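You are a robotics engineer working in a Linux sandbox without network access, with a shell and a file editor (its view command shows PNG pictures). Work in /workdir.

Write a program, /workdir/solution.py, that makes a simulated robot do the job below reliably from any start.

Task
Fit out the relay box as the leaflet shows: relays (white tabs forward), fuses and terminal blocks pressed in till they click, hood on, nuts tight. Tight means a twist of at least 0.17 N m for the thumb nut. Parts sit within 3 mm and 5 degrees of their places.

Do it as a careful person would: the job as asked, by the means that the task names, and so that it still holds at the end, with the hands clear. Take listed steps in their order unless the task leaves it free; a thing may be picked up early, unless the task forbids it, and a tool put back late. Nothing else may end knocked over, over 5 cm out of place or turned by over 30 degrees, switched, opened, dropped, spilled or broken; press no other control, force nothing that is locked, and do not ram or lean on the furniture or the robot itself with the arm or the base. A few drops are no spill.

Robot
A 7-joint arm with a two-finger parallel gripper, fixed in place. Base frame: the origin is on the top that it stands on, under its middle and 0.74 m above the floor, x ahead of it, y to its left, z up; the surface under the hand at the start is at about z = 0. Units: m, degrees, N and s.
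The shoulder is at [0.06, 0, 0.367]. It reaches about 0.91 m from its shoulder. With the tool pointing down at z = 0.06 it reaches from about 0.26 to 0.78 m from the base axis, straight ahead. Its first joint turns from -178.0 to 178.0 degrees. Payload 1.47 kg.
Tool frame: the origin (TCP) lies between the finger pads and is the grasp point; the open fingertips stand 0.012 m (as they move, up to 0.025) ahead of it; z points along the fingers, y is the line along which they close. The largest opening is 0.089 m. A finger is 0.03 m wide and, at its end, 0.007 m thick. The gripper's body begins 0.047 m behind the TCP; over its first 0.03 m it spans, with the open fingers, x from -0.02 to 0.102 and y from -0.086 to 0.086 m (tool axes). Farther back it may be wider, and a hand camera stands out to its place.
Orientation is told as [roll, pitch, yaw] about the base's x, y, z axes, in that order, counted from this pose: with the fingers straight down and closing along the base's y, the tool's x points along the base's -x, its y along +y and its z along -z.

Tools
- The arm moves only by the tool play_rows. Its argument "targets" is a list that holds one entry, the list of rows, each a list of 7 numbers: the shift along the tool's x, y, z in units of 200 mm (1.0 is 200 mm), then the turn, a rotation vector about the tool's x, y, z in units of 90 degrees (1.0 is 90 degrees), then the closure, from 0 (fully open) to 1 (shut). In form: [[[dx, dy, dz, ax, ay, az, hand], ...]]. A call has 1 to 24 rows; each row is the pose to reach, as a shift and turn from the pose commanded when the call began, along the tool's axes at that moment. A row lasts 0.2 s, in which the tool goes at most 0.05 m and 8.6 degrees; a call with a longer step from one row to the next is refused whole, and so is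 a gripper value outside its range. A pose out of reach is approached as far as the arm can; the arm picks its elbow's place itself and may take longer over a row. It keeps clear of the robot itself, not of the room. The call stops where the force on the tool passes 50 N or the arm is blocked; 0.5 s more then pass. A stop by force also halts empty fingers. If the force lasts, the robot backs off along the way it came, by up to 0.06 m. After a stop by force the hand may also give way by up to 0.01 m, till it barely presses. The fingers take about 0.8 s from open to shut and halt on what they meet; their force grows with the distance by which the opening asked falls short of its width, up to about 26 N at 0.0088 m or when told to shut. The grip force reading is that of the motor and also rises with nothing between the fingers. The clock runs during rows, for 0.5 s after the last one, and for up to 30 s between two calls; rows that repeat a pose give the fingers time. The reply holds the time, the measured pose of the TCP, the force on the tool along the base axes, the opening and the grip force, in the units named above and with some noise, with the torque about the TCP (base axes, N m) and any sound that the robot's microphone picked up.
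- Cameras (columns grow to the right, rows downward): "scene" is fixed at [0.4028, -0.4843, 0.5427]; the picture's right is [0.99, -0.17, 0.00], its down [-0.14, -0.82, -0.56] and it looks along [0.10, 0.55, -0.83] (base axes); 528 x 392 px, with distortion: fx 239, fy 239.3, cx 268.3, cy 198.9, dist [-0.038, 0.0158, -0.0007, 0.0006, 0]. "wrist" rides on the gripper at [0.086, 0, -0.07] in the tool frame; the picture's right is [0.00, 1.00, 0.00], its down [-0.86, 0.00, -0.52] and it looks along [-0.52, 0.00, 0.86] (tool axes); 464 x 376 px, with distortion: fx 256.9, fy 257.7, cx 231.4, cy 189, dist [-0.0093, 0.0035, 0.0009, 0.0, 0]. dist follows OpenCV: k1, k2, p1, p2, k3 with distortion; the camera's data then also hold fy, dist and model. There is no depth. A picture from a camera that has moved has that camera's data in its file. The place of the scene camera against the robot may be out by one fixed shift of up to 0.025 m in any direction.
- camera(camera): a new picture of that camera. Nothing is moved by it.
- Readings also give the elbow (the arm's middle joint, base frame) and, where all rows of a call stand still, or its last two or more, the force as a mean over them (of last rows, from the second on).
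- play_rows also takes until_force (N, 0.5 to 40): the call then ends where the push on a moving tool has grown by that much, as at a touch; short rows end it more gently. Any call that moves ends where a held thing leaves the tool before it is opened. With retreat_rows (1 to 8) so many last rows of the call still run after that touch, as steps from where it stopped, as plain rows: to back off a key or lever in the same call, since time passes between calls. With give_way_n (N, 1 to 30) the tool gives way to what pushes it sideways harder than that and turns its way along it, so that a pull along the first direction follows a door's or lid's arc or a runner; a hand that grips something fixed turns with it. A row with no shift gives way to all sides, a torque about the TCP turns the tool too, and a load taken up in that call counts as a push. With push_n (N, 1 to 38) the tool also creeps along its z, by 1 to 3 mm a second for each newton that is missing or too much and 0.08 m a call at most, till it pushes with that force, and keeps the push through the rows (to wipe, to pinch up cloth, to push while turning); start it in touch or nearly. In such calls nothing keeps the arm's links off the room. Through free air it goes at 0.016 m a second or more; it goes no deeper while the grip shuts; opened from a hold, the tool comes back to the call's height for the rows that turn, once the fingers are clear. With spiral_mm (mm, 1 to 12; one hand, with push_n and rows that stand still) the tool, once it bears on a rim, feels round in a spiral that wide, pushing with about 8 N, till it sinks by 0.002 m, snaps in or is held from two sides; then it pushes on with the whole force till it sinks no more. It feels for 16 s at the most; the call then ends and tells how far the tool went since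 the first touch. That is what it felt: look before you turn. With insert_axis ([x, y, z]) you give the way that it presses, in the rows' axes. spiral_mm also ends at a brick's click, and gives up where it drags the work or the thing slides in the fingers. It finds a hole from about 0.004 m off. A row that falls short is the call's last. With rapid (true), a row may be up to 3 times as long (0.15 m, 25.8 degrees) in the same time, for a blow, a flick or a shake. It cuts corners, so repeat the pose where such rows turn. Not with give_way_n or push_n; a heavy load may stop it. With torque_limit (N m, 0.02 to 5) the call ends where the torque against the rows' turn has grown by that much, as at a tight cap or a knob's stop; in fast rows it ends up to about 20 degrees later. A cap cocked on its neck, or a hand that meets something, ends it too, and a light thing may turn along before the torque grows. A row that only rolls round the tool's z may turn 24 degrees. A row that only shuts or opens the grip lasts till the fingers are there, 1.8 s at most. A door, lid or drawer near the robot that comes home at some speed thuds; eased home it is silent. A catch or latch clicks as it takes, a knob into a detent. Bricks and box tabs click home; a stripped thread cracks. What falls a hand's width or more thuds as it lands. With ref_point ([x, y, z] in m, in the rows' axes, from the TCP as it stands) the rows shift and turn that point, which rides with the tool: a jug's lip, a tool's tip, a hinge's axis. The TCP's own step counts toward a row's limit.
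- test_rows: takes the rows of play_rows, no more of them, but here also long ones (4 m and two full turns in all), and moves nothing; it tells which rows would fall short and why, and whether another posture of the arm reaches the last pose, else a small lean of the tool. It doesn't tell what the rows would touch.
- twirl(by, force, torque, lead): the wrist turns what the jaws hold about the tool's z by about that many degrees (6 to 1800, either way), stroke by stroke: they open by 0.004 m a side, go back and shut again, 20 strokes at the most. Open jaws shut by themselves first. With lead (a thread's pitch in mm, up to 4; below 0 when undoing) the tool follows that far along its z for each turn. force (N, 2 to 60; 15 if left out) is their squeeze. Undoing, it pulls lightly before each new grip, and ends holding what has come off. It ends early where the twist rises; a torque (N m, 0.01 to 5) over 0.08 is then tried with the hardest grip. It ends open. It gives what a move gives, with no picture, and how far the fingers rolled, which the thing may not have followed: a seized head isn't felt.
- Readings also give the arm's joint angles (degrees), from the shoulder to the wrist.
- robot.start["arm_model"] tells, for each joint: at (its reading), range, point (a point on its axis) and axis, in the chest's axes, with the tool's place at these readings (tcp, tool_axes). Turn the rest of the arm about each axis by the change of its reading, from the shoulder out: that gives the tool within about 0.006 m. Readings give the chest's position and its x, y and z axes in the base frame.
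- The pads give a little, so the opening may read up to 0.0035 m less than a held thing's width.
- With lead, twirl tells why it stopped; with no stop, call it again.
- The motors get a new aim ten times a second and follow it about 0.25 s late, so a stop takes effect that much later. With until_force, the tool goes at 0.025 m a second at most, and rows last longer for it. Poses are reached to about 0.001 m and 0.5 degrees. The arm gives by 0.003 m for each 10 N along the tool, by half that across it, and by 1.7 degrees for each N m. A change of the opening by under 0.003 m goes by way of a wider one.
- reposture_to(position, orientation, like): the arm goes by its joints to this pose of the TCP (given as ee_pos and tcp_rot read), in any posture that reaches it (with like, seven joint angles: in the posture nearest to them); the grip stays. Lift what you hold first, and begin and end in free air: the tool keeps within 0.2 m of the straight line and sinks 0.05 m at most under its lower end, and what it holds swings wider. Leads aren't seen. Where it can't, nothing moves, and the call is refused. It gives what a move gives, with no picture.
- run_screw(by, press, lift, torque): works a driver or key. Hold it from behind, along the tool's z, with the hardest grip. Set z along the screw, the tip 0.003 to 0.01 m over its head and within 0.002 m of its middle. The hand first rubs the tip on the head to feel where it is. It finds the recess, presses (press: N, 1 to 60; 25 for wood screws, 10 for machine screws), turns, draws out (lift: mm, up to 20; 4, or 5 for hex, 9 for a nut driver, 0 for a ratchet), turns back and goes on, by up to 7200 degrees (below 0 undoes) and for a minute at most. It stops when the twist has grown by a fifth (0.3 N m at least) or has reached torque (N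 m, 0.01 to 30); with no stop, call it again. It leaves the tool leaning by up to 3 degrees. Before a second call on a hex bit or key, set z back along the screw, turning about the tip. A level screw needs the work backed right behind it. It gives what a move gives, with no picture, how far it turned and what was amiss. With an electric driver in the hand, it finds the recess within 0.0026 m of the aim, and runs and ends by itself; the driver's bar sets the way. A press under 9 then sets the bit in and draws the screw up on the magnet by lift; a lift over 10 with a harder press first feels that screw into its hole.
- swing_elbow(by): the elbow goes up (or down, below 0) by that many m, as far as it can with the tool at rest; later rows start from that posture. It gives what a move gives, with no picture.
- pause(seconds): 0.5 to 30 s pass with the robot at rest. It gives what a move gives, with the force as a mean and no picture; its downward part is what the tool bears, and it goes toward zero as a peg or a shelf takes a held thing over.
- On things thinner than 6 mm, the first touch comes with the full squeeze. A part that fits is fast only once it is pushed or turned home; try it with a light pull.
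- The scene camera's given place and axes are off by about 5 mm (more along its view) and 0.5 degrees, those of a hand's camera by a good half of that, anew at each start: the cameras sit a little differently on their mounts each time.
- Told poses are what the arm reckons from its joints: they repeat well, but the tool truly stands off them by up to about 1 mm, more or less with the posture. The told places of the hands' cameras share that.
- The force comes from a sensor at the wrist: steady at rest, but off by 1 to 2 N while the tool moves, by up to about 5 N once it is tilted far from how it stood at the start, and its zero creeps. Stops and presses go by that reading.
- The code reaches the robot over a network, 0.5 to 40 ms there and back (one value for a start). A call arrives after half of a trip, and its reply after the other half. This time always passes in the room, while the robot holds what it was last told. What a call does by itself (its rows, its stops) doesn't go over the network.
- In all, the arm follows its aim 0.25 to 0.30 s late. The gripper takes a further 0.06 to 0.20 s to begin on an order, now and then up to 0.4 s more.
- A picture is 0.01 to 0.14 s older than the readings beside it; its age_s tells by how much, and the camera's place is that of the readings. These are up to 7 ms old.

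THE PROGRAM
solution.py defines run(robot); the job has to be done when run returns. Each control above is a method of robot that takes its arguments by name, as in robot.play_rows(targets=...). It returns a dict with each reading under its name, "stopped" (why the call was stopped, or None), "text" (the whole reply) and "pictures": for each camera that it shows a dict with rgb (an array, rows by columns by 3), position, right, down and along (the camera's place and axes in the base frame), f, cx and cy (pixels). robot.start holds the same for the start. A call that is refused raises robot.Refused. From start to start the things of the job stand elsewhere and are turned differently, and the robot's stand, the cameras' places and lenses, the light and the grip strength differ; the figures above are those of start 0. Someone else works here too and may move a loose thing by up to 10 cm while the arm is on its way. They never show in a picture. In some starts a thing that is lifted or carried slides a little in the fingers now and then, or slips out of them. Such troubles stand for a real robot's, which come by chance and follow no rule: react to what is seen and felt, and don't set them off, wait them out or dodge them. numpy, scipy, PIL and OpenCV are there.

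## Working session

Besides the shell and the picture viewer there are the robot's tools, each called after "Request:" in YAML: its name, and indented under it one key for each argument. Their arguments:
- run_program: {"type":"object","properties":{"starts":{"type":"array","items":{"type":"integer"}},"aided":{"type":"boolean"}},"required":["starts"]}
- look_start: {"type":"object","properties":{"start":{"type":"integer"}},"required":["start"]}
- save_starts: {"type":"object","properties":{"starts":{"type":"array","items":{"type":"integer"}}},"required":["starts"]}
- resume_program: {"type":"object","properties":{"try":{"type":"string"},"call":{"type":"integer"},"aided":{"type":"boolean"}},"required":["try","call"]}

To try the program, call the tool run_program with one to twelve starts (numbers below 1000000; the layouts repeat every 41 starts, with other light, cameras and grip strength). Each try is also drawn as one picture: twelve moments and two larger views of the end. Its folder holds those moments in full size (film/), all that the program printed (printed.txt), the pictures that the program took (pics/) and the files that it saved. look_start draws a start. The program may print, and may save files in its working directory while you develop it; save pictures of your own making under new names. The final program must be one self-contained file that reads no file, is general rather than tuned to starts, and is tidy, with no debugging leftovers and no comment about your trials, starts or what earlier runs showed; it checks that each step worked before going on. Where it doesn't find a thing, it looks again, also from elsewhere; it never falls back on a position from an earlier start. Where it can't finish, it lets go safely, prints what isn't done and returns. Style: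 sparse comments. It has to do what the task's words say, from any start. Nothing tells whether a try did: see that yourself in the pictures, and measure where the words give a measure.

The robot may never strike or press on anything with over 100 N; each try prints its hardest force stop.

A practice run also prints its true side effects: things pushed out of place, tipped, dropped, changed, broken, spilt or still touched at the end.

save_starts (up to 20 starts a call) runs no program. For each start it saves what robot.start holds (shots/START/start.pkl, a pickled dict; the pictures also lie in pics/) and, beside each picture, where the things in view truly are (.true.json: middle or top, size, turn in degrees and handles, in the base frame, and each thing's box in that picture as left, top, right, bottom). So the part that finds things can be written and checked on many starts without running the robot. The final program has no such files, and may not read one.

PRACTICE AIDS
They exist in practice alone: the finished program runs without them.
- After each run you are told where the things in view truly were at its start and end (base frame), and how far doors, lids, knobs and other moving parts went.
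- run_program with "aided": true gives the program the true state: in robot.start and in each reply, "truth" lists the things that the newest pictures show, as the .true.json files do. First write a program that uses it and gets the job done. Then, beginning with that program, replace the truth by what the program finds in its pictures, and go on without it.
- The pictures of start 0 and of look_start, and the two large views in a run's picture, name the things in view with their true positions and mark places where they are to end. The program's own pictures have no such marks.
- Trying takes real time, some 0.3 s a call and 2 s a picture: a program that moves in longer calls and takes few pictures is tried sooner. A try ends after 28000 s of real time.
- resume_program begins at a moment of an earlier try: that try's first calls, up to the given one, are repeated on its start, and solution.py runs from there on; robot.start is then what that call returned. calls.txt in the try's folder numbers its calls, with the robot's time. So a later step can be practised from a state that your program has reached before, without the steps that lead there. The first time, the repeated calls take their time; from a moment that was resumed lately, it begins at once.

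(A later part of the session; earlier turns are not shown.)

```bash
cd /workdir; cat src/30_shapes* src/50_bench*; cat dev/log.py
```

```text
# ---------------------------------------------------------------- the things

def slab(x, y, a, b):
    return np.array([x, y]) + np.array([[-a, -b], [a, -b], [a, b], [-a, b]]) / 2


def ring(x, y, radius, count):
    a = np.arange(count) * 2 * np.pi / count
    return np.c_[x + radius * np.cos(a), y + radius * np.sin(a)]


def outlines(prisms):
    """The edges of upright prisms (outline, bottom, top, which): two ends, two normals, whether only an outline.

    t, b and s choose the top, bottom and side edges; capitals count only where they are an outline.
    """
    for outline, z0, z1, which in prisms:
        low, high = (np.c_[outline, np.full(len(outline), z)] for z in (z0, z1))
        side = unit(np.cross(np.roll(low, -1, 0) - low, UP))
        for i in range(len(low)):
            for key, *edge in (("t", high[i - 1], high[i], side[i - 1], UP), ("b", low[i - 1], low[i], side[i - 1], -UP),
                               ("s", low[i], high[i], side[i - 1], side[i])):
                if key in which.lower():
                    yield *edge, key not in which


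class Shape:
    """Points along edges, and the boxes that make up the solid."""

    def __init__(self, edges, solid, step=2.5):
        self.solid, rows = solid, []
        for a, b, m, n, outline in edges:
            count = max(1, int(norm(b - a) / step))
            rows += [[*(a + u / (count + 1) * (b - a)) * MM, *unit(b - a), *m, *n, outline] for u in range(1, count + 1)]
        self.points, self.tangents, self.left, self.right, outline = np.split(np.array(rows), [3, 6, 9, 12], 1)
        self.outline = outline[:, 0] > 0

    def visible(self, eyes):
        """Indices of eye and point, for each point that an eye sees."""
        d = unit(eyes[:, None] - self.points)
        a, b = (d * self.left).sum(-1), (d * self.right).sum(-1)
        least = np.minimum(a, b)
        k, i = np.nonzero(np.where(self.outline, a * b < 0, (np.maximum(a, b) > 0) & ((least < 0) | (least > 0.12))))
        free = ~self.solid.hide(eyes[k], self.points[i] + d[k, i] * MM)
        return k[free], i[free]


def spans(prisms):
    return Boxes.of(*[(o[:, 0].min(), o[:, 0].max(), o[:, 1].min(), o[:, 1].max(), z0, z1) for o, z0, z1, _ in prisms])


# Outlines of the open fingers, as the wrist camera sees them.
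FINGERTIPS = Shape([(np.array(a) * [1, side, 1], np.array(b) * [1, side, 1], -UP, -UP, False) for side in (-1, 1)
                    for a, b in (((9, 44.35, 10.4), (-9, 44.35, 10.4)), ((-14.2, 44.35, 6), (-14.2, 44.35, -22)),
                                 ((15.4, 51.8, 6), (15.4, 51.8, -8)), ((14.3, 46.8, 11), (14.3, 50.2, 11)))], Boxes.of(), 1)

# The fixture, in the frame of the box: x to the right, y to the back, z up from the table.
BOARD_TOP, BASE_TOP, NEST_TOP, SOCKET_TOP, STUD_TOP = 8, 27, 17, 37, 85
BOARD = (0, -20, 800, 320)
SOCKET_X = (-54, -18, 18, 54)
RELAY_Y, FUSE_Y, HEADER_Y = 43, -3, -53
HEADER_X = {6: -75, 3: -22, 5: 29, 4: 80}
STUDS = ((-87, 17), (87, 17))
NESTS = {"relay": [(165 + 50 * k, 55, 19, 26) for k in range(4)],
         "fuse": [(165 + 50 * k, -20, 12, 30) for k in range(4)],
         **{ways: [(135 + 60 * k, -110, 8 + 5.08 * ways, 16)] for k, ways in enumerate((3, 5, 4, 6))}}
SOCKETS = ([(slab(x, RELAY_Y, 17.8, 29.7), BASE_TOP, SOCKET_TOP, "TSB") for x in SOCKET_X]
           + [(slab(x, FUSE_Y, 13.7, 27.6), BASE_TOP, SOCKET_TOP, "TSB") for x in SOCKET_X]
           + [(slab(x, HEADER_Y, 5.6 + 5.08 * ways, 13.8), BASE_TOP, SOCKET_TOP, "TSB") for ways, x in HEADER_X.items()])
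PRISMS = ([(slab(0, 0, 219.5, 149.5), BOARD_TOP, BASE_TOP, "t")] + SOCKETS
          + [(slab(*nest), BOARD_TOP, NEST_TOP, "t") for row in NESTS.values() for nest in row]
          + [(ring(*stud, r, 12), z0, z1, "S") for stud in STUDS for r, z0, z1 in ((4.5, BASE_TOP, 73), (2.4, 73, STUD_TOP))])
FIXTURE = Shape(outlines(PRISMS), spans(PRISMS), 3)
TABLE = Boxes.of((-2000, 2000, -2000, 2000, -100, 0))
FLOORS = TABLE + Boxes.of((-400, 400, -180, 140, 0, BOARD_TOP)) + FIXTURE.solid[:1]
BRACKETS = Boxes.of(*[(a * 94, a * 118.5, b * 59, b * 83.5, BOARD_TOP, NEST_TOP) for a in (-1, 1) for b in (-1, 1)])
# The tub, the label feeder and its label, the blocks beside it, and the wall.
NEIGHBOURS = Boxes.of((-665, -416, 5, 326, 0, 125), (439, 561, -149, -29, 0, 76), (445, 555, -178, -140, 62, 82),
                      (540, 900, -400, -100, 0, 80), (-2000, 2000, 362, 500, 0, 1500))
EASEL = shift(0, 0.155, 0) @ turn("x", 63)
LEAFLET = Boxes.of((-215, 215, -4, 300, -60, 5), (-215, 215, 30, 200, -170, -60))
LABEL = Boxes.of((-68, 68, -168, -142, 0, BOARD_TOP))


PAINTS = ("body", "metal", "tab")


class Kind:
    """A sort of part, z up, with its origin in the middle of its body. Pieces are prisms and their paints."""

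    def __init__(self, name, size, pieces, solid=None):
        self.name, self.half = name, np.array(size) * MM / 2
        prisms = [piece[:4] for piece in pieces if piece[4] in ("body", "metal", "clear")]
        self.shape = Shape(outlines(piece[:4] for piece in pieces), spans(prisms) if solid is None else solid, 2)
        self.corners = np.array([(*p, z) for outline, *heights, _ in prisms for p in outline for z in heights]) * MM
        self.rests = ConvexHull(self.corners).equations
        spots = [(*spot, paint) for *prism, paint in pieces if paint in PAINTS for spot in faces(*prism[:3])]
        self.skin = Shape([(p - n / 100, p + n / 100, n, n, False) for p, n, _, _ in spots], self.shape.solid)
        self.area = np.array([area for _, _, area, _ in spots])
        self.paint = np.array([PAINTS.index(paint) for *_, paint in spots])


def faces(outline, z0, z1):
    """Spots (point, normal, area) on the faces of a prism."""
    step = np.clip(np.sort([*np.ptp(outline, axis=0), z1 - z0])[1] / 3, 2.2, 4.5)

    def shares(length):
        count = max(1, round(length / step))
        return (np.arange(count) + 0.5) / count
    sides = unit(np.cross(np.c_[outline - np.roll(outline, 1, 0), 0 * outline[:, 0]], UP))
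    for a, b, n in zip(np.roll(outline, 1, 0), outline, sides):
        grid = list(product(shares(norm(b - a)), shares(z1 - z0)))
        for u, v in grid:
            yield np.r_[a + u * (b - a), z0 + v * (z1 - z0)], n, norm(b - a) * (z1 - z0) / len(grid)
    size = np.ptp(outline, axis=0)
    grid = outline.min(0) + size * np.array(list(product(*map(shares, size))))
    for p in grid:
        if (((p - outline) * sides[:, :2]).sum(1) < 0).all():
            yield np.r_[p, z1], UP, size.prod() / len(grid)
            yield np.r_[p, z0], -UP, size.prod() / len(grid)


def block(ways):
    length, screws = 2 + 5.08 * ways, 5.08 * (np.arange(ways) - (ways - 1) / 2)
    return Kind(ways, (length, 13, 17),
                [(slab(0, 0, length, 13), -8.5, 8.5, "tsb", "body"), (slab(0, 0, length - 4, 6), -16.5, -8.5, "Sb", "body")]
                + [(slab(x, 0, 3, 13.1), -3.7, 1.3, "tsb", None) for x in screws]
                + [(ring(x, 0, 2.2, 4), 8.5, 8.6, "t", "tab") for x in screws])


RELAY = Kind("relay", (16, 28, 28), [(slab(0, 0, 16, 28), -14, 14, "tsb", "body"), (slab(0, -8, 7, 6), 14, 14.4, "t", "tab"),
                                     (slab(0, -7, 4, 2), -22, -14, "SB", "metal"), (slab(0, 7, 9, 2), -22, -14, "SB", "metal")])
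FUSE = Kind("fuse", (10, 26, 22), [(slab(0, 0, 10, 26), -11, 9, "sb", "body"), (slab(0, 0, 12, 28), 9, 11, "tSB", "body")]
            + [(slab(0, y, 2, 6.5), -19, -11, "SB", "metal") for y in (-7.2, 7.2)])
BLOCKS = [block(ways) for ways in HEADER_X]
NUT = Kind("nut", (24.4, 24.4, 10), [(ring(0, 0, 12.2, 32), -5, 5, "tbS", "body"), (ring(0, 0, 7, 16), -9, -5, "bS", "body"),
                                     (ring(0, 0, 2.8, 8), -9, 5, "tb", None)],
           Boxes.of(*[(-11.3, 11.3, -4.7, 4.7, -5, 5)] * 4, *[(-5.3, 5.3, -5.3, 5.3, -9, 0)] * 2).at(turn("z", np.arange(6) * 45)))
HOOD = Kind("hood", (48, 12, 24), [(slab(0, 0, 48, 11), -11, 11, "tsb", "body"), (slab(0, 0, 208, 102), -59, -13, "tS", "clear")])
PLUGS = [RELAY, FUSE, *BLOCKS]
KINDS = {"hood": [HOOD], "blue": [RELAY], "orange": [RELAY], "green": BLOCKS, "red": [FUSE], "yellow": [FUSE],
         "purple": [FUSE], "black": [NUT], "white": [FUSE]}


# ---------------------------------------------------------------- the bench

STOCK = {"hood": 1, "blue": 2, "orange": 2, "green": 4, "red": 1, "yellow": 1, "purple": 1, "black": 2, "white": 1}
SURVEY = ((-260, 60), (-240, -150), (0, -190), (270, -170), (290, 60))
OUTSKIRTS = ((-380, -100), (-150, -300), (100, -330), (400, -250), (430, 80), (250, 190), (-300, 170), (0, 110))
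BEYOND = Boxes.of((-3000, 3000, -3000, -435, -1, 0), (-3000, 3000, 335, 500, -1, 60))
PALE = FIXTURE.solid + LABEL + BRACKETS
LOOKALIKES = {"white": PALE, "black": PALE, "hood": FIXTURE.solid[1:], "green": FIXTURE.solid[9:13],
              "yellow": FIXTURE.solid[-4:], "orange": FIXTURE.solid[-4:]}


class Part:
    """`pose` is None while the part is held or lost; `last` is where it was last known to be."""

    def __init__(self, colour):
        self.colour, self.kind = colour, KINDS[colour][0]
        self.pose = self.last = self.seat = self.missed = None
        self.doubt, self.shunned = 0, []

    def __str__(self):
        name = self.kind.name
        return "hood" if self.kind is HOOD else f"{name}-way block" if self.kind in BLOCKS else f"{self.colour} {name}"

    def put(self, pose, doubt=0.0):
        self.pose, self.last, self.doubt = pose, pose[:3, 3], doubt

    def solid(self):
        return self.kind.shape.solid.at(self.pose).grown(self.doubt)


class Bench:
    """What is known of the things, and ways to look at them."""

    def __init__(self, robot):
        self.robot, self.arm = robot, Arm(robot)
        self.camera = inv(self.arm.pose) @ told_pose(robot.start["pictures"]["wrist"])
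        self.parts = [Part(colour) for colour, count in STOCK.items() for _ in range(count)]
        self.box = self.grey = self.clutter = None
        self.room = TABLE

    def at(self, *mm):
        return apply(self.box, np.array(mm) * MM)

    def obstacles(self, *without):
        placed = [part.solid() for part in self.parts if part.pose is not None and part not in without]
        return sum(placed, self.room + STAND + COLUMN)

    def snap(self):
        reply = self.robot.camera(camera="wrist")
        return View(reply["pictures"]["wrist"], self.arm.pose, self.camera, self.arm.width)

    def look(self, target, distance, elevation=70, unlike=(), without=()):
        """Takes a picture of a point, from another side than the views `unlike` if it can."""
        arm, obstacles, camera = self.arm, self.obstacles(), self.camera
        azimuth, down, far = np.array(list(product(range(0, 360, 20), (20, 32, 45, 59, 75, 90), (1, 1.3, 1.7, 2.2)))).T
        tools = turn("z", azimuth) @ turn("y", down - 59) @ DOWN
        axes = tools[:, :3, :3] @ camera[:3, 2]
        eyes = target - axes * distance * far[:, None]
        tools[:, :3, 3] = eyes - tools[:, :3, :3] @ camera[:3, 3]
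        cost = 9 * (far - 1) + ((down - elevation) / 14) ** 2
        for view in unlike:
            cost += 6 * np.exp(-(1 - axes @ unit(target - view.eye)) / 0.2)
        for aside in ((0, 0, 0), (0.012, 0, 0), (-0.012, 0, 0), (0, 0.012, 0), (0, -0.012, 0)):
            cost += 6 * self.obstacles(*without).hide(eyes, target + aside - axes * 0.02)
        postures, effort = arm.chain.solve(tools, arm.joints)
        cost += effort
        for i in np.argsort(cost)[:120]:
            if (cost[i] < np.inf and hand(WIDEST, 0).gap(tools[i], obstacles + LOW, 0.03)[0] > 0.016
                    and arm.chain.gap(postures[i], obstacles) > 0.012):
                try:
                    arm.travel(tools[i], postures[i], obstacles)
                    arm.grip(WIDEST)
                    return self.snap()
                except Trouble:
                    if arm.stopped:
                        raise
        raise Trouble("no place to look from")

    def assume_full(self, height):
        """Keeps out of the room in which the parts, not yet found, may lie."""
        self.room = (TABLE + NEIGHBOURS + LEAFLET.grown([0.05, 0, 0]).at(EASEL)
                     + Boxes.of((-420, 460, -280, 200, 0, height))).at(self.box)

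    def find_fixture(self):
        """Finds the box, calibrates the wrist camera on it and takes stock of the parts."""
        arm, pictures = self.arm, self.robot.start["pictures"]
        views = [View(pictures["scene"]), View(pictures["wrist"], arm.pose, self.camera, arm.width)]
        arm.grip(WIDEST)
        for bearing in (0, 60, 120, -60, -120, 170):
            score, self.box = find_board(views)
            if score > 0.3:
                self.assume_full(90)
                view = self.look(self.at(0, 0, 90), 0.24, 80)
                self.camera = camera_by_fingers(view)
                view.T = view.tool @ self.camera
                score, box = find_box(view, self.box)
                if score > 0.4:
                    break
                views.append(view)
            aloft = turn("z", bearing) @ shift(0.35, 0, 0.42) @ DOWN
            arm.travel(aloft, arm.chain.solve(aloft, arm.joints)[0][0], self.obstacles())
            views.append(self.snap())
        else:
            raise Trouble("the relay box was not found")
        self.box, views = box, [view]
        self.assume_full(88)
        for elevation in (55, 75, 55):
            views.append(self.look(self.at(60, 0, 65), 0.23, elevation, views))
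        self.box, self.camera = calibrate(views, self.box, self.camera)
        views += self.survey(80)
        self.box, self.camera = calibrate(views, self.box, self.camera)
        self.take_stock(views)

    def take_stock(self, views):
        board = FLOORS[1:2].at(self.box)
        self.grey = np.median(np.concatenate([v.tints[teal(v) & v.covered(board)] for v in views]), 0) - [0, 0.22, 0.06]
        beside = NEIGHBOURS.at(self.box) + find_leaflet(views, self.box)
        self.room = (FLOORS + BRACKETS + FIXTURE.solid[1:]).at(self.box) + beside
        self.clutter = beside + BEYOND.at(self.box) + STAND + COLUMN
        self.spot(views)

    def survey(self, elevation, spots=SURVEY):
        spots = sorted(spots, key=lambda p: heading(self.at(*p, 0) - self.arm.chain.points[0]))
        if norm(self.at(*spots[0], 0) - self.arm.pose[:3, 3]) > norm(self.at(*spots[-1], 0) - self.arm.pose[:3, 3]):
            spots.reverse()
        return [self.look(self.at(*p, 20), 0.33, elevation) for p in spots]

    def floors(self, part):
        hood = self.parts[0]
        return FLOORS.at(self.box) + (Boxes.of() if hood is part or hood.pose is None else hood.solid()[1:])

    def aloft(self, part, points):
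        """Whether points lie over the box or the hood."""
        floors = self.floors(part)[2:]
        return (np.abs(floors.local(points)) < floors.half)[..., :2].all(-1).any(-1)

    def maps(self, views, part, aloft=False):
        """The evidence for a part, blank wherever something else is known to be."""
        lookalikes = LOOKALIKES.get(part.colour, Boxes.of())
        known = self.clutter + (Boxes.of() if aloft and lookalikes is PALE else lookalikes).at(self.box).grown(1.5 * MM)
        for other in self.parts:
            if other is not part and other.pose is not None and not (aloft and part.kind is NUT and other.kind in PLUGS):
                solid = other.solid().grown(1.5 * MM)
                known += solid[:1] if other.kind is HOOD and (aloft or part.colour in HUES) else solid
        return [evidence(view, part.colour, self.grey) * ~view.covered(known)[..., None] for view in views]

    def locate(self, part, views, centre):
        """Seeks a part about a point; gives the quality, kind and pose."""
        maps, floors, others = self.maps(views, part, self.aloft(part, centre)), self.floors(part), self.obstacles(part)
        taken = [other.kind for other in self.parts if other.seat is not None and other.colour == "green"]
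        found = []
        for _ in range(3):
            found += [(*search(views, maps, kind, centre, floors, others), kind) for kind in KINDS[part.colour] if kind not in taken]
            pose, _, quality, kind = max(found, key=lambda one: one[1])
            if quality < 0.15 or norm(pose[:3, 3] - centre) < (0.012 if quality > 0.6 else 0.006):
                break
            centre = pose[:3, 3]
        return quality, kind, pose

    def candidates(self, views, part, aloft):
        """Points where the views show a patch of the part's colour, each with the nearest of those views."""
        maps = [values[..., 0] for values in self.maps(views, part, aloft)]
        heights = (75,) if part.kind is HOOD else (36, 50, 64, 82) if aloft else (8, 18, 32)
        plans = [plan_view(views, maps, self.box @ shift(0.05, -0.08, 0), 0.48, 0.003, height * MM) for height in heights]
        score = np.array([cv2.GaussianBlur(plan, (0, 0), 1.3) - np.maximum(cv2.blur(plan, (27, 27)) + 0.4, 0)
                          for plan, _ in plans]).ravel()
        points = np.array([points for _, points in plans]).reshape(-1, 3)
        score *= self.aloft(part, points) == aloft
        for _ in range(5):
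            if score.max() < 0.15:
                break
            centre = points[score.argmax()]
            score[norm((points - centre)[:, :2]) < 0.025] = 0
            near = [view for view, values in zip(views, maps) if sample(cv2.blur(values * view.free, (5, 5)), view.project(centre)) > 0]
            if near:
                yield centre, sorted(near, key=lambda view: norm(view.eye - centre))[:3]

    def spot(self, views, parts=None):
        """Seeks the lost parts in the views; one that has been dropped may also lie on the box or the hood."""
        for part in parts or self.parts:
            best = 0.25 if part.last is None else 0.36, None, None
            for aloft in (False, True)[:1 + (part.last is not None)]:
                if part.pose is None and best[0] < 0.45:
                    for centre, near in self.candidates(views, part, aloft):
                        best = max(best, self.locate(part, near, centre), key=lambda found: found[0])
                        if best[0] > 0.45:
                            break
            if best[1] is not None:
                part.kind = best[1]
                part.put(best[2], 3 * MM)

    def recover(self, part):
        """Seeks a lost part: about where it was, then all over the table and from other sides."""
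        views = []
        for elevation in (80, 60) if part.last is not None else ():
            views.append(self.look(part.last * [1, 1, 0], 0.28, elevation, views))
        for elevation, spots in ((0, ()), (80, SURVEY), (55, SURVEY), (70, OUTSKIRTS)):
            views += self.survey(elevation, spots) if spots else []
            if views:
                self.spot(views[-9:])
            if part.pose is not None:
                return
        raise Trouble("it was not found")

    def shown(self, part, views, pose):
        """How well the colours bear out a pose, from -1 to 1; None where too little of the part is in sight."""
        maps = self.maps(views, part, self.aloft(part, pose[:3, 3]))
        gained, total = cover(views, maps, part.kind, pose[None])
        known = cover(views, [np.abs(values) for values in maps], part.kind, pose[None])[0]
        return gained[0] / known[0] if known[0] > 80 * len(views) else None

    def inspect(self, part):
        """Looks closely at a loose part, and makes sure of those that lie around it."""
        for attempt in range(4):
            if part.pose is None:
                self.recover(part)
            centre, views = part.last, []
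            for elevation in (70, 48, 60):
                views.append(self.look(centre, 0.25 if part.kind is HOOD else 0.17, elevation, views, [part]))
                if len(views) > 1:
                    quality, kind, pose = self.locate(part, views, centre)
                    if not 0.2 < quality < 0.52:
                        break
            if quality > (0.45, 0.4, 0.33, 0.33)[attempt] and (norm(pose[:3, 3] - centre) < 0.02 or attempt == 3):
                part.kind = kind
                part.put(pose, 0.5 * MM)
                break
            part.pose = None
            self.spot(views, [part])
        else:
            raise Trouble("it could not be made out")
        for other in self.parts:
            if other is part or other.pose is None or other.seat is not None:
                continue
            way = other.solid().distance(part.last).min()
            shown = self.shown(other, views, other.pose) if way < 0.2 else None
            if shown is not None and (shown < 0.1 or other.doubt > MM and way < 0.045):
                quality, kind, pose = self.locate(other, views, other.last)
                if quality > 0.45:
                    other.kind = kind
                    other.put(pose, MM)
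                elif shown < -0.3 and quality < 0.25:
                    other.pose = None
                    self.spot(views, [other])


# ---- dev logging
import pickle as _pk, time as _tm, traceback as _tb, sys as _sys
np.set_printoptions(precision=1, suppress=True, linewidth=220)
_LOG = open('log.txt', 'w'); _DATA = open('data.pkl', 'wb'); _S = dict(n=0, calls=0, t=0, b=None)
_print = print
def P(*x): _print(f"[{_S['calls']} {_S['t']:.0f}s]", *x, file=_LOG, flush=True)
def print(*x): P('PRINT', *x); _print(f"[{_S['calls']}]", *x)
def _six(A, B): return motion(A, B) * np.repeat([1e3, 180 / np.pi], 3)
def _inbox(T):
    b = _S['b']
    return (apply(inv(b.box), T[:3, 3]) * 1e3) if b.box is not None else T[:3, 3] * 1e3
class _Robot:
    def __init__(s, r): s.r = r; s.start = r.start; s.Refused = r.Refused
    def __getattr__(s, name):
        def f(**a):
            _S['calls'] += 1; _a = _S['b'].arm; _rep = dict(q0=_a.joints.copy(), like=a.get('like'), held=len(_a.load.T), call=_S['calls'])
            try: o = getattr(s.r, name)(**a)
            except s.r.Refused as e: P('REFUSED', name, e, _S['b'].arm.joints, np.array(a.get('like', []))); _pk.dump(('rep', _rep), _DATA); raise
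            _S['t'] = o.get('time_s', _S['t'])
            if name == 'reposture_to': _pk.dump(('rep', dict(_rep, q1=np.array(o['joint angles']))), _DATA)
            if name == 'camera':
                p = o['pictures']['wrist']; b = _S['b']; who = [f.name for f in _tb.extract_stack()[-5:-1]]
                _pk.dump(('view', dict({k: v for k, v in p.items() if k != 'rgb'}, png=cv2.imencode('.png', p['rgb'])[1].tobytes(), tool=b.arm.pose.copy(), width=b.arm.width, n=_S['n'], call=_S['calls'], who=who, truth=o.get('truth'), camera=b.camera, box=b.box, grey=b.grey)), _DATA); _DATA.flush()
                P('  pic', _S['n'], who[-3:]); _S['n'] += 1
            elif name == 'test_rows': 'every row' in o['text'] or P('  test', o['text'][:200].replace('\n', ' '), _S['b'].arm.joints)
            else:
                opts = {k: v for k, v in a.items() if k not in ('targets', 'position', 'orientation', 'like', 'insert_axis')}
                if opts or o['stopped'] or o.get('heard'):
                    T = shift(o['ee_pos'])
                    P('    ', name, opts, _inbox(T), 'F', np.array(o['ft_force']), 'w%.1f' % (o['gripper_width'] * 1e3), (o['stopped'] or '')[:300 if name == 'twirl' else 75], o.get('heard') or '', o.get('the tool went since the first touch') or '', [o.get('fingers rolled'), o.get('strokes')] if name == 'twirl' else '')
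            return o
        return f
def _wrap(cls, name, after):
    old = getattr(cls, name)
    def f(self, *a, **k):
        r = old(self, *a, **k); after(self, r, *a); return r
    setattr(cls, name, f)
def _state(b): return [(p.colour, p.kind.name, p.pose, p.doubt, p.seat) for p in b.parts]
_wrap(Bench, 'take_stock', lambda b, r, *a: [P('stock', p, *(() if p.pose is None else (_inbox(p.pose), 'lean %.0f' % lean(p.pose)))) for p in b.parts] + [_pk.dump(('stock', dict(box=b.box, camera=b.camera, grey=b.grey, parts=_state(b), model=b.robot.start['arm_model'], room=(b.room.T, b.room.half), clutter=(b.clutter.T, b.clutter.half))), _DATA)])
_wrap(Bench, 'locate', lambda b, r, p, v, c: b.box is not None and _S['n'] > 9 and P('  locate', p.colour, r[1].name, 'q%.2f' % r[0], _inbox(r[2]), 'lean %.0f' % lean(r[2]), len(v), 'from %.0f' % (1e3 * norm(c - r[2][:3, 3]))))
_wrap(Bench, 'shown', lambda b, r, p, v, T: (len(v) == 1 or (r is not None and r < .3)) and P('  shown', p, r if r is None else round(r, 2), 's%.2f' % support(v, p.kind.shape, T)[0], _six(p.pose, T)))
def _plan(b, r, p):
    m = r[0]; _pk.dump(('plan', dict(call=_S['calls'], part=b.parts.index(p), parts=_state(b), box=b.box)), _DATA)
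    P('PLAN', p, r[1], 'c%.0f w%.0f+%.0f tilt %.0f/%.0f' % (m.cost, m.width * 1e3, (m.opening - m.width) * 1e3, lean(p.pose @ m.grasp @ DOWN), lean(m.goal @ m.grasp @ DOWN)), _inbox(p.pose), '->', _inbox(m.goal))
_wrap(Fitter, 'plan', _plan)
_planned = Fitter.plan
def _tryplan(b, p):
    try: return _planned(b, p)
    except Trouble: _pk.dump(('plan', dict(call=_S['calls'], part=b.parts.index(p), parts=_state(b), box=b.box)), _DATA); raise
Fitter.plan = _tryplan
_wrap(Fitter, 'take', lambda b, r, p, m: P('  took w%.1f' % (b.arm.width * 1e3), _six(inv(m.grasp), r)))
def _hand(b, r, p, held):
    _pk.dump(('held', dict(n=_S['n'] - 1, colour=p.colour, kind=p.kind.name, prior=held, found=r)), _DATA)
    P('  in hand', _six(held, r), 'w%.1f' % (b.arm.width * 1e3))
_wrap(Fitter, 'in_hand', _hand)
_wrap(Fitter, 'proud', lambda b, r, goal, held: P('  proud %.1f' % (r * 1e3), 'off', _six(inv(b.box) @ goal, inv(b.box) @ b.arm.pose @ held)))
def _swing(a, r, pose, q):
    if not r or np.abs(a.joints - q).max() > 45: P('  swing', r, a.joints.round(), q.round())
_wrap(Arm, 'swing', _swing)
_init = Bench.__init__
def _new(self, robot): _S['b'] = self; _init(self, robot)
Bench.__init__ = _new
_run = run
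def run(robot):
    try: _run(_Robot(robot))
    except Exception: P(_tb.format_exc()); _print(_tb.format_exc()[-500:])
    P('END cpu %.0f' % _tm.process_time(), [str(p) for p in _S['b'].parts if p.seat is None]); _DATA.close()
```

```bash
cd /workdir; cat src/40_vision*; cat lg.py
```

```text
# ---------------------------------------------------------------- pictures

def told_pose(picture):
    T = shift(picture["position"])
    T[:3, :3] = Rotation.from_matrix(np.array([picture[k] for k in ("right", "down", "along")]).T).as_matrix()
    return T


class View:
    """A picture with its camera's pose T; `free` marks the pixels that the hand leaves free."""

    def __init__(self, picture, tool=None, camera=None, width=WIDEST):
        self.image = picture["rgb"].astype(np.float32)
        self.focal = np.array([picture["f"], picture.get("fy", picture["f"])])
        self.centre = np.array([picture["cx"], picture["cy"]])
        self.dist = np.array(picture.get("dist", np.zeros(5)), float)
        self.tool, self.T = tool, told_pose(picture) if tool is None else tool @ camera
        r, g, b = np.log(cv2.GaussianBlur(self.image, (0, 0), 0.7) + 6).transpose(2, 0, 1)
        self.tints = np.dstack([(r + g + b) / 3, g - r, b - g])
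        self.free = np.zeros(self.image.shape[:2], np.uint8)
        self.free[3:-3, 3:-3] = 1
        if tool is not None:
            self.free[-24:] = 0
            self.paint(self.free, fingers(width).at(tool), 0)

    @property
    def eye(self):
        return self.T[:3, 3]

    def project(self, points):
        local = (points - self.eye) @ self.T[:3, :3]
        z = np.maximum(local[..., 2], 1e-3)
        x, y, k = local[..., 0] / z, local[..., 1] / z, self.dist
        r = np.minimum(x * x + y * y, 3)
        g = 1 + r * (k[0] + r * (k[1] + r * k[4]))
        uv = np.stack([x * g + 2 * k[2] * x * y + k[3] * r, y * g + 2 * k[3] * x * y + k[2] * r], -1)
        return np.where(local[..., 2:] > 1e-3, np.clip(uv * self.focal + self.centre, -3000, 3000), -3000)

    def rays(self, uv):
        K = np.array([[self.focal[0], 0, self.centre[0]], [0, self.focal[1], self.centre[1]], [0, 0, 1]])
        xy = cv2.undistortPoints(np.array(uv, float).reshape(-1, 1, 2), K, self.dist).reshape(-1, 2)
        return unit(np.c_[xy, np.ones(len(xy))] @ self.T[:3, :3].T)

    def paint(self, mask, boxes, value):
        for corners in boxes.corners():
            local = (corners - self.eye) @ self.T[:3, :3]
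            front, back = local[local[:, 2] > 0.01], local[local[:, 2] <= 0.01][:, None]
            if len(front):
                cuts = front + (back - front) * ((front[:, 2] - 0.01) / (front[:, 2] - back[..., 2]))[..., None]
                local = np.concatenate([front, cuts.reshape(-1, 3)])
                uv = local[:, :2] / local[:, 2:] * self.focal + self.centre
                cv2.fillConvexPoly(mask, cv2.convexHull((uv * 4).astype(np.int32)), value, shift=2)
        return mask

    def covered(self, boxes):
        return self.paint(np.zeros_like(self.free), boxes, 1) > 0

    def seen(self, shape, poses):
        """The shape's points in view: index of pose and of point, place in space and in the picture."""
        R, t = poses[:, :3, :3], poses[:, :3, 3]
        k, i = shape.visible(np.einsum("ki,kij->kj", self.eye - t, R))
        X = np.einsum("nij,nj->ni", R[k], shape.points[i]) + t[k]
        uv = self.project(X)
        keep = (sample(self.free, uv, cv2.INTER_NEAREST) > 0) | (shape is FINGERTIPS)
        return k[keep], i[keep], X[keep], uv[keep]

    def edges(self, shape, poses, reach):
        """Seeks the shape's edges within `reach` pixels, for each pose.

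        Gives the pose's index, the point, its miss in pixels, the gradient of that and the edge's strength.
        """
        k, i, X, uv = self.seen(shape, poses)
        along = unit(self.project(X + np.einsum("nij,nj->ni", poses[k, :3, :3], shape.tangents[i]) * 1e-4) - uv)
        across = along[:, ::-1] * [-1, 1]
        steps = np.arange(-reach - 1, reach + 1.01, 0.5)
        line = uv[:, None] + steps[:, None] * across[:, None]
        profile = sum(sample(self.image, line + s * along[:, None], cv2.INTER_CUBIC) for s in (-0.7, 0.7)) / 2
        slope, steps = norm(profile[:, 2:] - profile[:, :-2]), steps[1:-1]
        peak = (slope[:, 1:-1] >= slope[:, 2:]) & (slope[:, 1:-1] > slope[:, :-2])
        merit = peak * np.sqrt(slope[:, 1:-1]) * np.exp(-(steps[1:-1] / reach) ** 2)
        j, n = merit.argmax(1) + 1, np.arange(len(k))
        a, b, c = slope[n, j - 1], slope[n, j], slope[n, j + 1]
        miss = steps[j] + 0.5 * np.clip(0.5 * (a - c) / np.minimum(a - 2 * b + c, -1e-6), -1, 1)
        local = (X - self.eye) @ self.T[:3, :3]
        g = across * self.focal / local[:, 2:]
        g = np.c_[g, -(g * local[:, :2]).sum(1) / local[:, 2]] @ self.T[:3, :3].T
        return k, X, miss, g, peak.any(1) * np.clip((b - 3) / 12, 0, 1)


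def sample(image, uv, how=cv2.INTER_LINEAR):
    flat = np.reshape(uv, (-1, 2))
    grid = np.zeros((len(flat) // 1024 + 1, 1024, 2), np.float32)
    grid.reshape(-1, 2)[:len(flat)] = flat
    values = cv2.remap(image, grid, None, how).reshape(-1, *image.shape[2:])
    return values[:len(flat)].reshape(np.shape(uv)[:-1] + image.shape[2:])


def twist(T, X, g):
    """Turns gradients by the points X into gradients by a step of their pose T."""
    return np.concatenate([g, np.cross(X - T[..., :3, 3], g)], -1)


def trust(miss, strength, reach):
    return strength / (1 + (miss / (0.2 * reach)) ** 2)


def fit(views, shape, poses, reaches, slack, anchor=None):
    """Moves each pose onto the edges in the views.

    `slack` (six numbers) says how far a pose may stray: in each step, or from the anchor if there is one.
    """
    poses = np.reshape(poses, (-1, 4, 4))
    stiff = np.diag(1 / np.square(slack))
    for reach in reaches:
        found = [view.edges(shape, poses, reach) for view in views]
        k, X, miss, g, strength = (np.concatenate(column) for column in zip(*found))
        J, step = twist(poses[k], X, g), np.zeros((len(poses), 6))
        pull = 0 if anchor is None else motion(poses, anchor) @ stiff
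        member = (k == np.arange(len(poses))[:, None]).astype(float)
        for scale in (2, 1):
            w = trust(miss - (J * step[k]).sum(1), strength, reach * scale) / (0.4 * reach) ** 2
            H = (member @ (w[:, None, None] * J[:, :, None] * J[:, None]).reshape(-1, 36)).reshape(-1, 6, 6)
            step = np.linalg.solve(H + stiff, (member @ ((w * miss)[:, None] * J) + pull)[..., None])[..., 0]
        poses = moved(poses, step)
    return poses


def support(views, shape, poses):
    """The share of the shape's edges that the views bear out, for each pose."""
    poses = np.reshape(poses, (-1, 4, 4))
    k, _, miss, _, strength = (np.concatenate(c) for c in zip(*[v.edges(shape, poses, 2) for v in views]))
    return np.bincount(k, strength * np.exp(-(miss / 0.8) ** 2), len(poses)) / (np.bincount(k, None, len(poses)) + 5)


def camera_by_fingers(view):
    """The wrist camera's pose in the tool frame, from where it sees the open fingers."""
    starts = view.tool @ shift(4 * MM * np.array(list(product((-1, 0, 1), repeat=3))))
    tools = fit([view], FINGERTIPS, starts, (7, 6, 4, 3, 2, 1.5), (0.003, 0.003, 0.003, 1e-5, 1e-5, 1e-5))
    return inv(tools[support([view], FINGERTIPS, tools).argmax()]) @ view.T


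def calibrate(views, box, camera):
    """Fits the pose of the box and the camera's pose on the hand to views from several sides."""
    count, first = len(views), camera
    slack = [0.02, 0.02, 0.001, 0.002, 0.002, 0.1] + [0.001] * 3 + [0.005] * 3 + [0.0004] * 3 * count
    stiff, jitter = np.diag(1 / np.square(slack)), np.zeros((count, 3))
    for reach in (4, 3, 3, 2, 2, 1.5):
        rows = []
        for n, view in enumerate(views):
            tool = shift(jitter[n]) @ view.tool
            view.T = tool @ camera
            for shape, pose in ((FIXTURE, box), (FINGERTIPS, tool)):
                _, X, miss, g, strength = view.edges(shape, pose[None], reach)
                J = np.zeros((len(X), len(slack)))
                J[:, 6:12] = -(twist(view.T, X, g).reshape(-1, 3) @ view.T[:3, :3]).reshape(-1, 6)
                if shape is FIXTURE:
                    J[:, :6], J[:, 12 + 3 * n:15 + 3 * n] = twist(box, X, g), -g
                rows.append((J, miss, strength if shape is FIXTURE else strength / 10))
        J, miss, strength = (np.concatenate(column) for column in zip(*rows))
        pull = stiff @ np.r_[motion(box, level(box, 0)), offset(camera, first), -jitter.ravel()]
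        step = np.zeros(len(slack))
        for scale in (3, 2, 1):
            w = trust(miss - J @ step, strength, reach * scale) / (0.5 * reach) ** 2
            step = np.linalg.solve((J.T * w) @ J + stiff, (J.T * w) @ miss + pull)
        box, camera, jitter = moved(box, step[:6]), camera @ nudge(step[6:12]), jitter + step[12:].reshape(-1, 3)
    for n, view in enumerate(views):
        view.T = shift(jitter[n]) @ view.tool @ camera
    return box, camera


def plan_view(views, maps, frame, half, step, height):
    """The views' maps (0 where they tell nothing), averaged over a level square about a frame."""
    line = np.arange(-half, half + step / 2, step)
    points = apply(frame, np.stack([*np.meshgrid(line, line), np.full((len(line),) * 2, height)], -1))
    layers = np.array([sample(values * view.free, view.project(points)) for view, values in zip(views, maps)])
    return (layers.sum(0) / ((layers != 0).sum(0) + 0.5)).astype(np.float32), points


def match(views, maps, frame, half, step, height, pattern, yaws):
    """The level pose near a frame at which a pattern (a function of x and y in mm) fits the maps best."""
    plan, _ = plan_view(views, maps, frame, half, step, height)
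    middle, best = len(plan) // 2, (-np.inf, None)
    reach = int(pattern.reach * MM / step)
    x, y = np.meshgrid(*[np.arange(-reach, reach + 1) * step / MM] * 2)
    for yaw in yaws:
        c, s = np.cos(np.radians(yaw)), np.sin(np.radians(yaw))
        kernel = pattern(c * x + s * y, c * y - s * x).astype(np.float32)
        score = cv2.filter2D(plan, -1, kernel, borderType=cv2.BORDER_CONSTANT) / np.abs(kernel).sum()
        row, column = np.unravel_index(score.argmax(), score.shape)
        if score.max() > best[0]:
            best = score.max(), frame @ shift((column - middle) * step, (row - middle) * step, 0) @ turn("z", yaw)
    return best


class Pattern:
    """A sum of rectangles (x, y, width, depth, value)."""

    def __init__(self, *rectangles):
        self.rectangles = rectangles
        self.reach = max(np.hypot(abs(x) + a / 2, abs(y) + b / 2) for x, y, a, b, _ in rectangles)

    def __call__(self, u, v):
        return sum(value * ((np.abs(u - x) < a / 2) & (np.abs(v - y) < b / 2)) for x, y, a, b, value in self.rectangles)


def teal(view):
    light, green, blue = view.tints.transpose(2, 0, 1)
    return (green > 0.12) & (green < 0.55) & (blue > -0.04) & (blue < 0.22) & (light > 3.6)


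def find_board(views):
    """The frame of the box, from the teal board that it stands on; the front of the board faces the robot."""
    maps = []
    for view in views:
        light, green, blue = view.tints.transpose(2, 0, 1)
        table = (green < 0) & (blue < -0.1) & (light > 4.3)
        maps.append(teal(view) - table.astype(np.float32))
    outline = Pattern((0, 0, *BOARD[2:], 1.5), (0, 0, BOARD[2] + 80, BOARD[3] + 80, -0.5))
    score, board = match(views, maps, np.eye(4), 1.1, 0.008, BOARD_TOP * MM, outline, np.arange(0, 180, 1.5))
    if inv(board)[1, 3] > 0:
        board = board @ turn("z", 180)
    return score, board @ shift(-BOARD[0] * MM, -BOARD[1] * MM, 0)


def find_box(view, near):
    """The frame of the box, from its dark sockets and green headers."""
    light = np.log(view.image[..., 2] + 6)
    dark = np.clip(cv2.GaussianBlur(light, (0, 0), 12) - light, -0.4, 0.4)
    sockets = Pattern(*[(*o.mean(0), *np.ptp(o, axis=0), 4) for o, *_ in SOCKETS], (0, 0, 200, 140, -1))
    box = match([view], [dark], near, 0.25, 0.002, 0.033, sockets, np.r_[-12:12.1:1, 168:192.1:1])[1]
    box = fit([view], FIXTURE, box, (4, 3, 3, 2, 2), (0.01, 0.01, 0.003, 1e-4, 1e-4, 0.05))[0]
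    return support([view], FIXTURE, box)[0], box


def find_leaflet(views, box):
    """The room that the leaflet takes up, from where its paper ends against the table."""
    shifts = np.arange(-70, 71, 2.0)
    x, y, out = np.meshgrid(shifts, np.arange(10, 120, 8.0), [-7, -4, 4, 7], indexing="ij")
    score = np.zeros(len(shifts))
    for view, side in product(views, (-1, 1)):
        uv = view.project(apply(box @ EASEL, np.stack([x + side * (210 + out), y, 0 * x], -1) * MM))
        paper = sample(view.tints, uv) @ [0.3, -1, 1]
        step = np.clip(paper[..., :2].min(-1) - paper[..., 2:].max(-1), 0, 0.1)
        score += (step * sample(view.free, uv, cv2.INTER_NEAREST).all(-1)).sum(1)
    if score.max() < 1.5:
        return LEAFLET.grown([0.05, 0, 0]).at(box @ EASEL)
    return LEAFLET.at(box @ shift(shifts[score.argmax()] * MM, 0, 0) @ EASEL)


HUES = {"red": (183, 22, 0.15), "orange": (230, 24, 0.2), "yellow": (270, 16, 0.2), "green": (325, 28, 0.12),
        "blue": (50, 22, 0.14), "purple": (127, 30, 0.08)}


def ramp(x, a, b):
    return np.clip((x - a) / (b - a), 0, 1)


def evidence(view, colour, grey):
    """For each pixel, from -1 to 1: whether it shows a body of this colour, bare metal, or a white tab."""
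    light, a, b = (view.tints - np.float32(grey)).transpose(2, 0, 1)
    chroma = np.hypot(a, b)
    plain = ramp(np.hypot(a, b + 0.015), 0.12, 0.06)
    if colour in HUES:
        hue, spread, least = HUES[colour]
        off = np.abs((np.degrees(np.arctan2(b, a)) - hue + 180) % 360 - 180)
        body = ramp(off, spread + 5, spread - 5) * ramp(chroma, least, least + 0.12)
        body = cv2.morphologyEx(body, cv2.MORPH_CLOSE, np.ones((5, 5)))
        body = np.maximum(body, 0.4 * ramp(chroma, 0.3, 0.15) * ramp(light, 0.5, 0.6))
    elif colour == "white":
        body = plain * ramp(light, -0.35, -0.05)
    else:
        body = ramp(chroma, 0.11, 0.06) * ramp(light, 0.15, -0.1)
    metal = plain * ramp(light, -0.9, -0.5)
    tab = ramp(chroma, 0.4, 0.12) * ramp(light, -0.5, -0.1)
    return (2 * np.dstack([body, metal, tab]) - 1).astype(np.float32)


def cover(views, maps, kind, poses):
    """How much of a part's surface (mm2) the colours bear out at each pose, and how much of it is in view."""
    gained, total = np.zeros((2, len(poses)))
    for view, values in zip(views, maps):
        k, i, X, uv = view.seen(kind.skin, poses)
        facing = (np.einsum("nij,nj->ni", poses[k, :3, :3], kind.skin.left[i]) * unit(view.eye - X)).sum(1)
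        area = kind.area[i] * facing * np.array([1, 1.5, 3])[kind.paint[i]]
        gained += np.bincount(k, area * sample(values, uv)[np.arange(len(k)), kind.paint[i]], len(poses))
        total += np.bincount(k, area, len(poses))
    return gained, total


def posed(rotations):
    return nudge(np.c_[np.zeros((len(rotations), 3)), rotations.as_rotvec()])


CUBE = posed(Rotation.create_group("O"))
SQUARE = (turn("z", np.arange(0, 90, 15))[:, None] @ CUBE).reshape(-1, 4, 4)
ASKEW = posed(Rotation.random(400, 0))
LOOSE = (0.004, 0.004, 0.004, 0.15, 0.15, 0.15)
RESTING = (0.01, 0.01, 0.0007, 0.004, 0.004, 0.3)


def grounded(kind, poses, floors):
    """The poses, lowered or raised till the part touches a floor."""
    corners = kind.corners @ poses[:, :3, :3].swapaxes(1, 2) + poses[:, None, :3, 3]
    over = (np.abs(floors.local(corners)) < floors.half - 2 * MM)[..., :2].all(-1)
    depth = np.where(over, floors.T[:, 2, 3] + floors.half[:, 2], 0).max(-1) - corners[..., 2]
    return shift(depth.max(1)[:, None] * UP) @ poses


def settled(kind, poses, floors):
    """The poses tipped onto the nearest side that the part can rest on, and set down."""
    normals = np.einsum("kij,fj->kfi", poses[:, :3, :3], kind.rests[:, :3])
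    down = normals[np.arange(len(poses)), normals[..., 2].argmin(1)]
    tip = unit(np.cross(down, -UP)) * np.arccos(np.minimum(-down[:, 2:], 1))
    return grounded(kind, moved(poses, np.c_[0 * tip, tip]), floors)


def search(views, maps, kind, centre, floors, others):
    """The pose near a point at which a part explains the views best, with its merit and its quality (up to 1)."""
    random = np.random.default_rng(0)

    def shaken(poses, count, way, angle):
        steps = random.normal(size=(len(poses) * count, 6)) * np.repeat([way * MM, np.radians(angle)], 3)
        steps[::count] = 0
        return moved(np.repeat(poses, count, 0), steps)

    def climb(poses, place):
        scores = cover(views, maps, kind, poses)[0]
        for keep, count, way, angle in ((100, 4, 4, 5), (60, 6, 3, 7), (36, 8, 2, 6), (20, 10, 1.2, 4)):
            poses = place(shaken(poses[np.argsort(-scores)[:keep]], count, way, angle))
            scores = cover(views, maps, kind, poses)[0].reshape(-1, count)
            poses, scores = poses[np.arange(len(scores)) * count + scores.argmax(1)], scores.max(1)
        return poses

    def rest(poses):
        return settled(kind, poses, floors)

    def judge(loose, resting, reaches):
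        poses = np.concatenate([fit(views, kind.shape, loose, reaches, LOOSE),
                                fit(views, kind.shape, resting, reaches, RESTING, resting)])
        gained, total = cover(views, maps, kind, poses)
        edges = support(views, kind.shape, poses)
        doubt = (ramp(kind.shape.solid.gap(poses, floors + others), 1.5 * MM, 8 * MM)
                 + ramp(kind.shape.solid.gap(poses, floors), -1.5 * MM, -8 * MM))
        merit = gained / len(views) / 400 + 2 * edges - doubt + 0.15 * (np.arange(len(poses)) >= len(loose))
        order = np.argsort(-merit)
        return poses[order], merit[order], ((gained / (total + 50) + edges - doubt) / 2)[order]

    resting = climb(rest(shift(centre) @ (turn("z", np.arange(0, 180, 4)) if kind is HOOD else SQUARE)), rest)
    loose = resting[:1] if kind is HOOD else climb(shift(centre) @ ASKEW, lambda poses: poses)
    poses, merit, quality = judge(loose, resting, (4, 3, 2))
    if kind is not HOOD:
        flipped = np.concatenate([poses[0] @ CUBE, poses[1:5]])
        poses, merit, quality = judge(flipped, rest(flipped), (4, 3, 2))
    poses = np.concatenate([shaken(poses[:1], 8, 0.8, 4), shaken(poses[1:4], 2, 0.8, 4)])
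    poses, merit, quality = judge(poses, rest(poses), (3, 2, 1.5, 1.5))
    return poses[0], merit[0], quality[0]


import sys,re
run=sys.argv[1]; lo,hi=(int(sys.argv[2]),int(sys.argv[3])) if len(sys.argv)>3 else (0,10**9)
last=None;n=0
for l in open(f'/workdir/runs/{run}/log.txt'):
    m=re.match(r'\[(\d+) ',l)
    if m and not lo<=int(m[1])<=hi: continue
    if '  pic' in l or '] stock' in l: continue
    l=re.sub(r' +',' ',l.rstrip()).replace("play_rows ","").replace("'until_force': ","uf").replace("the force on the tool changed by as much as was asked","TOUCH").replace('stopped in row','row')
    l=re.sub(r'time_s:.*chest axes.*\]\] \|','',l)
    key=' '.join(l.split()[2:5])
    if key==last and ('REFUSED' in key or 'locate' in key):
        n+=1
        if n>2: continue
    else:
        if n>2: print(f'   ... {n-2} more')
        n=0
    last=key; print(l[:210])
```

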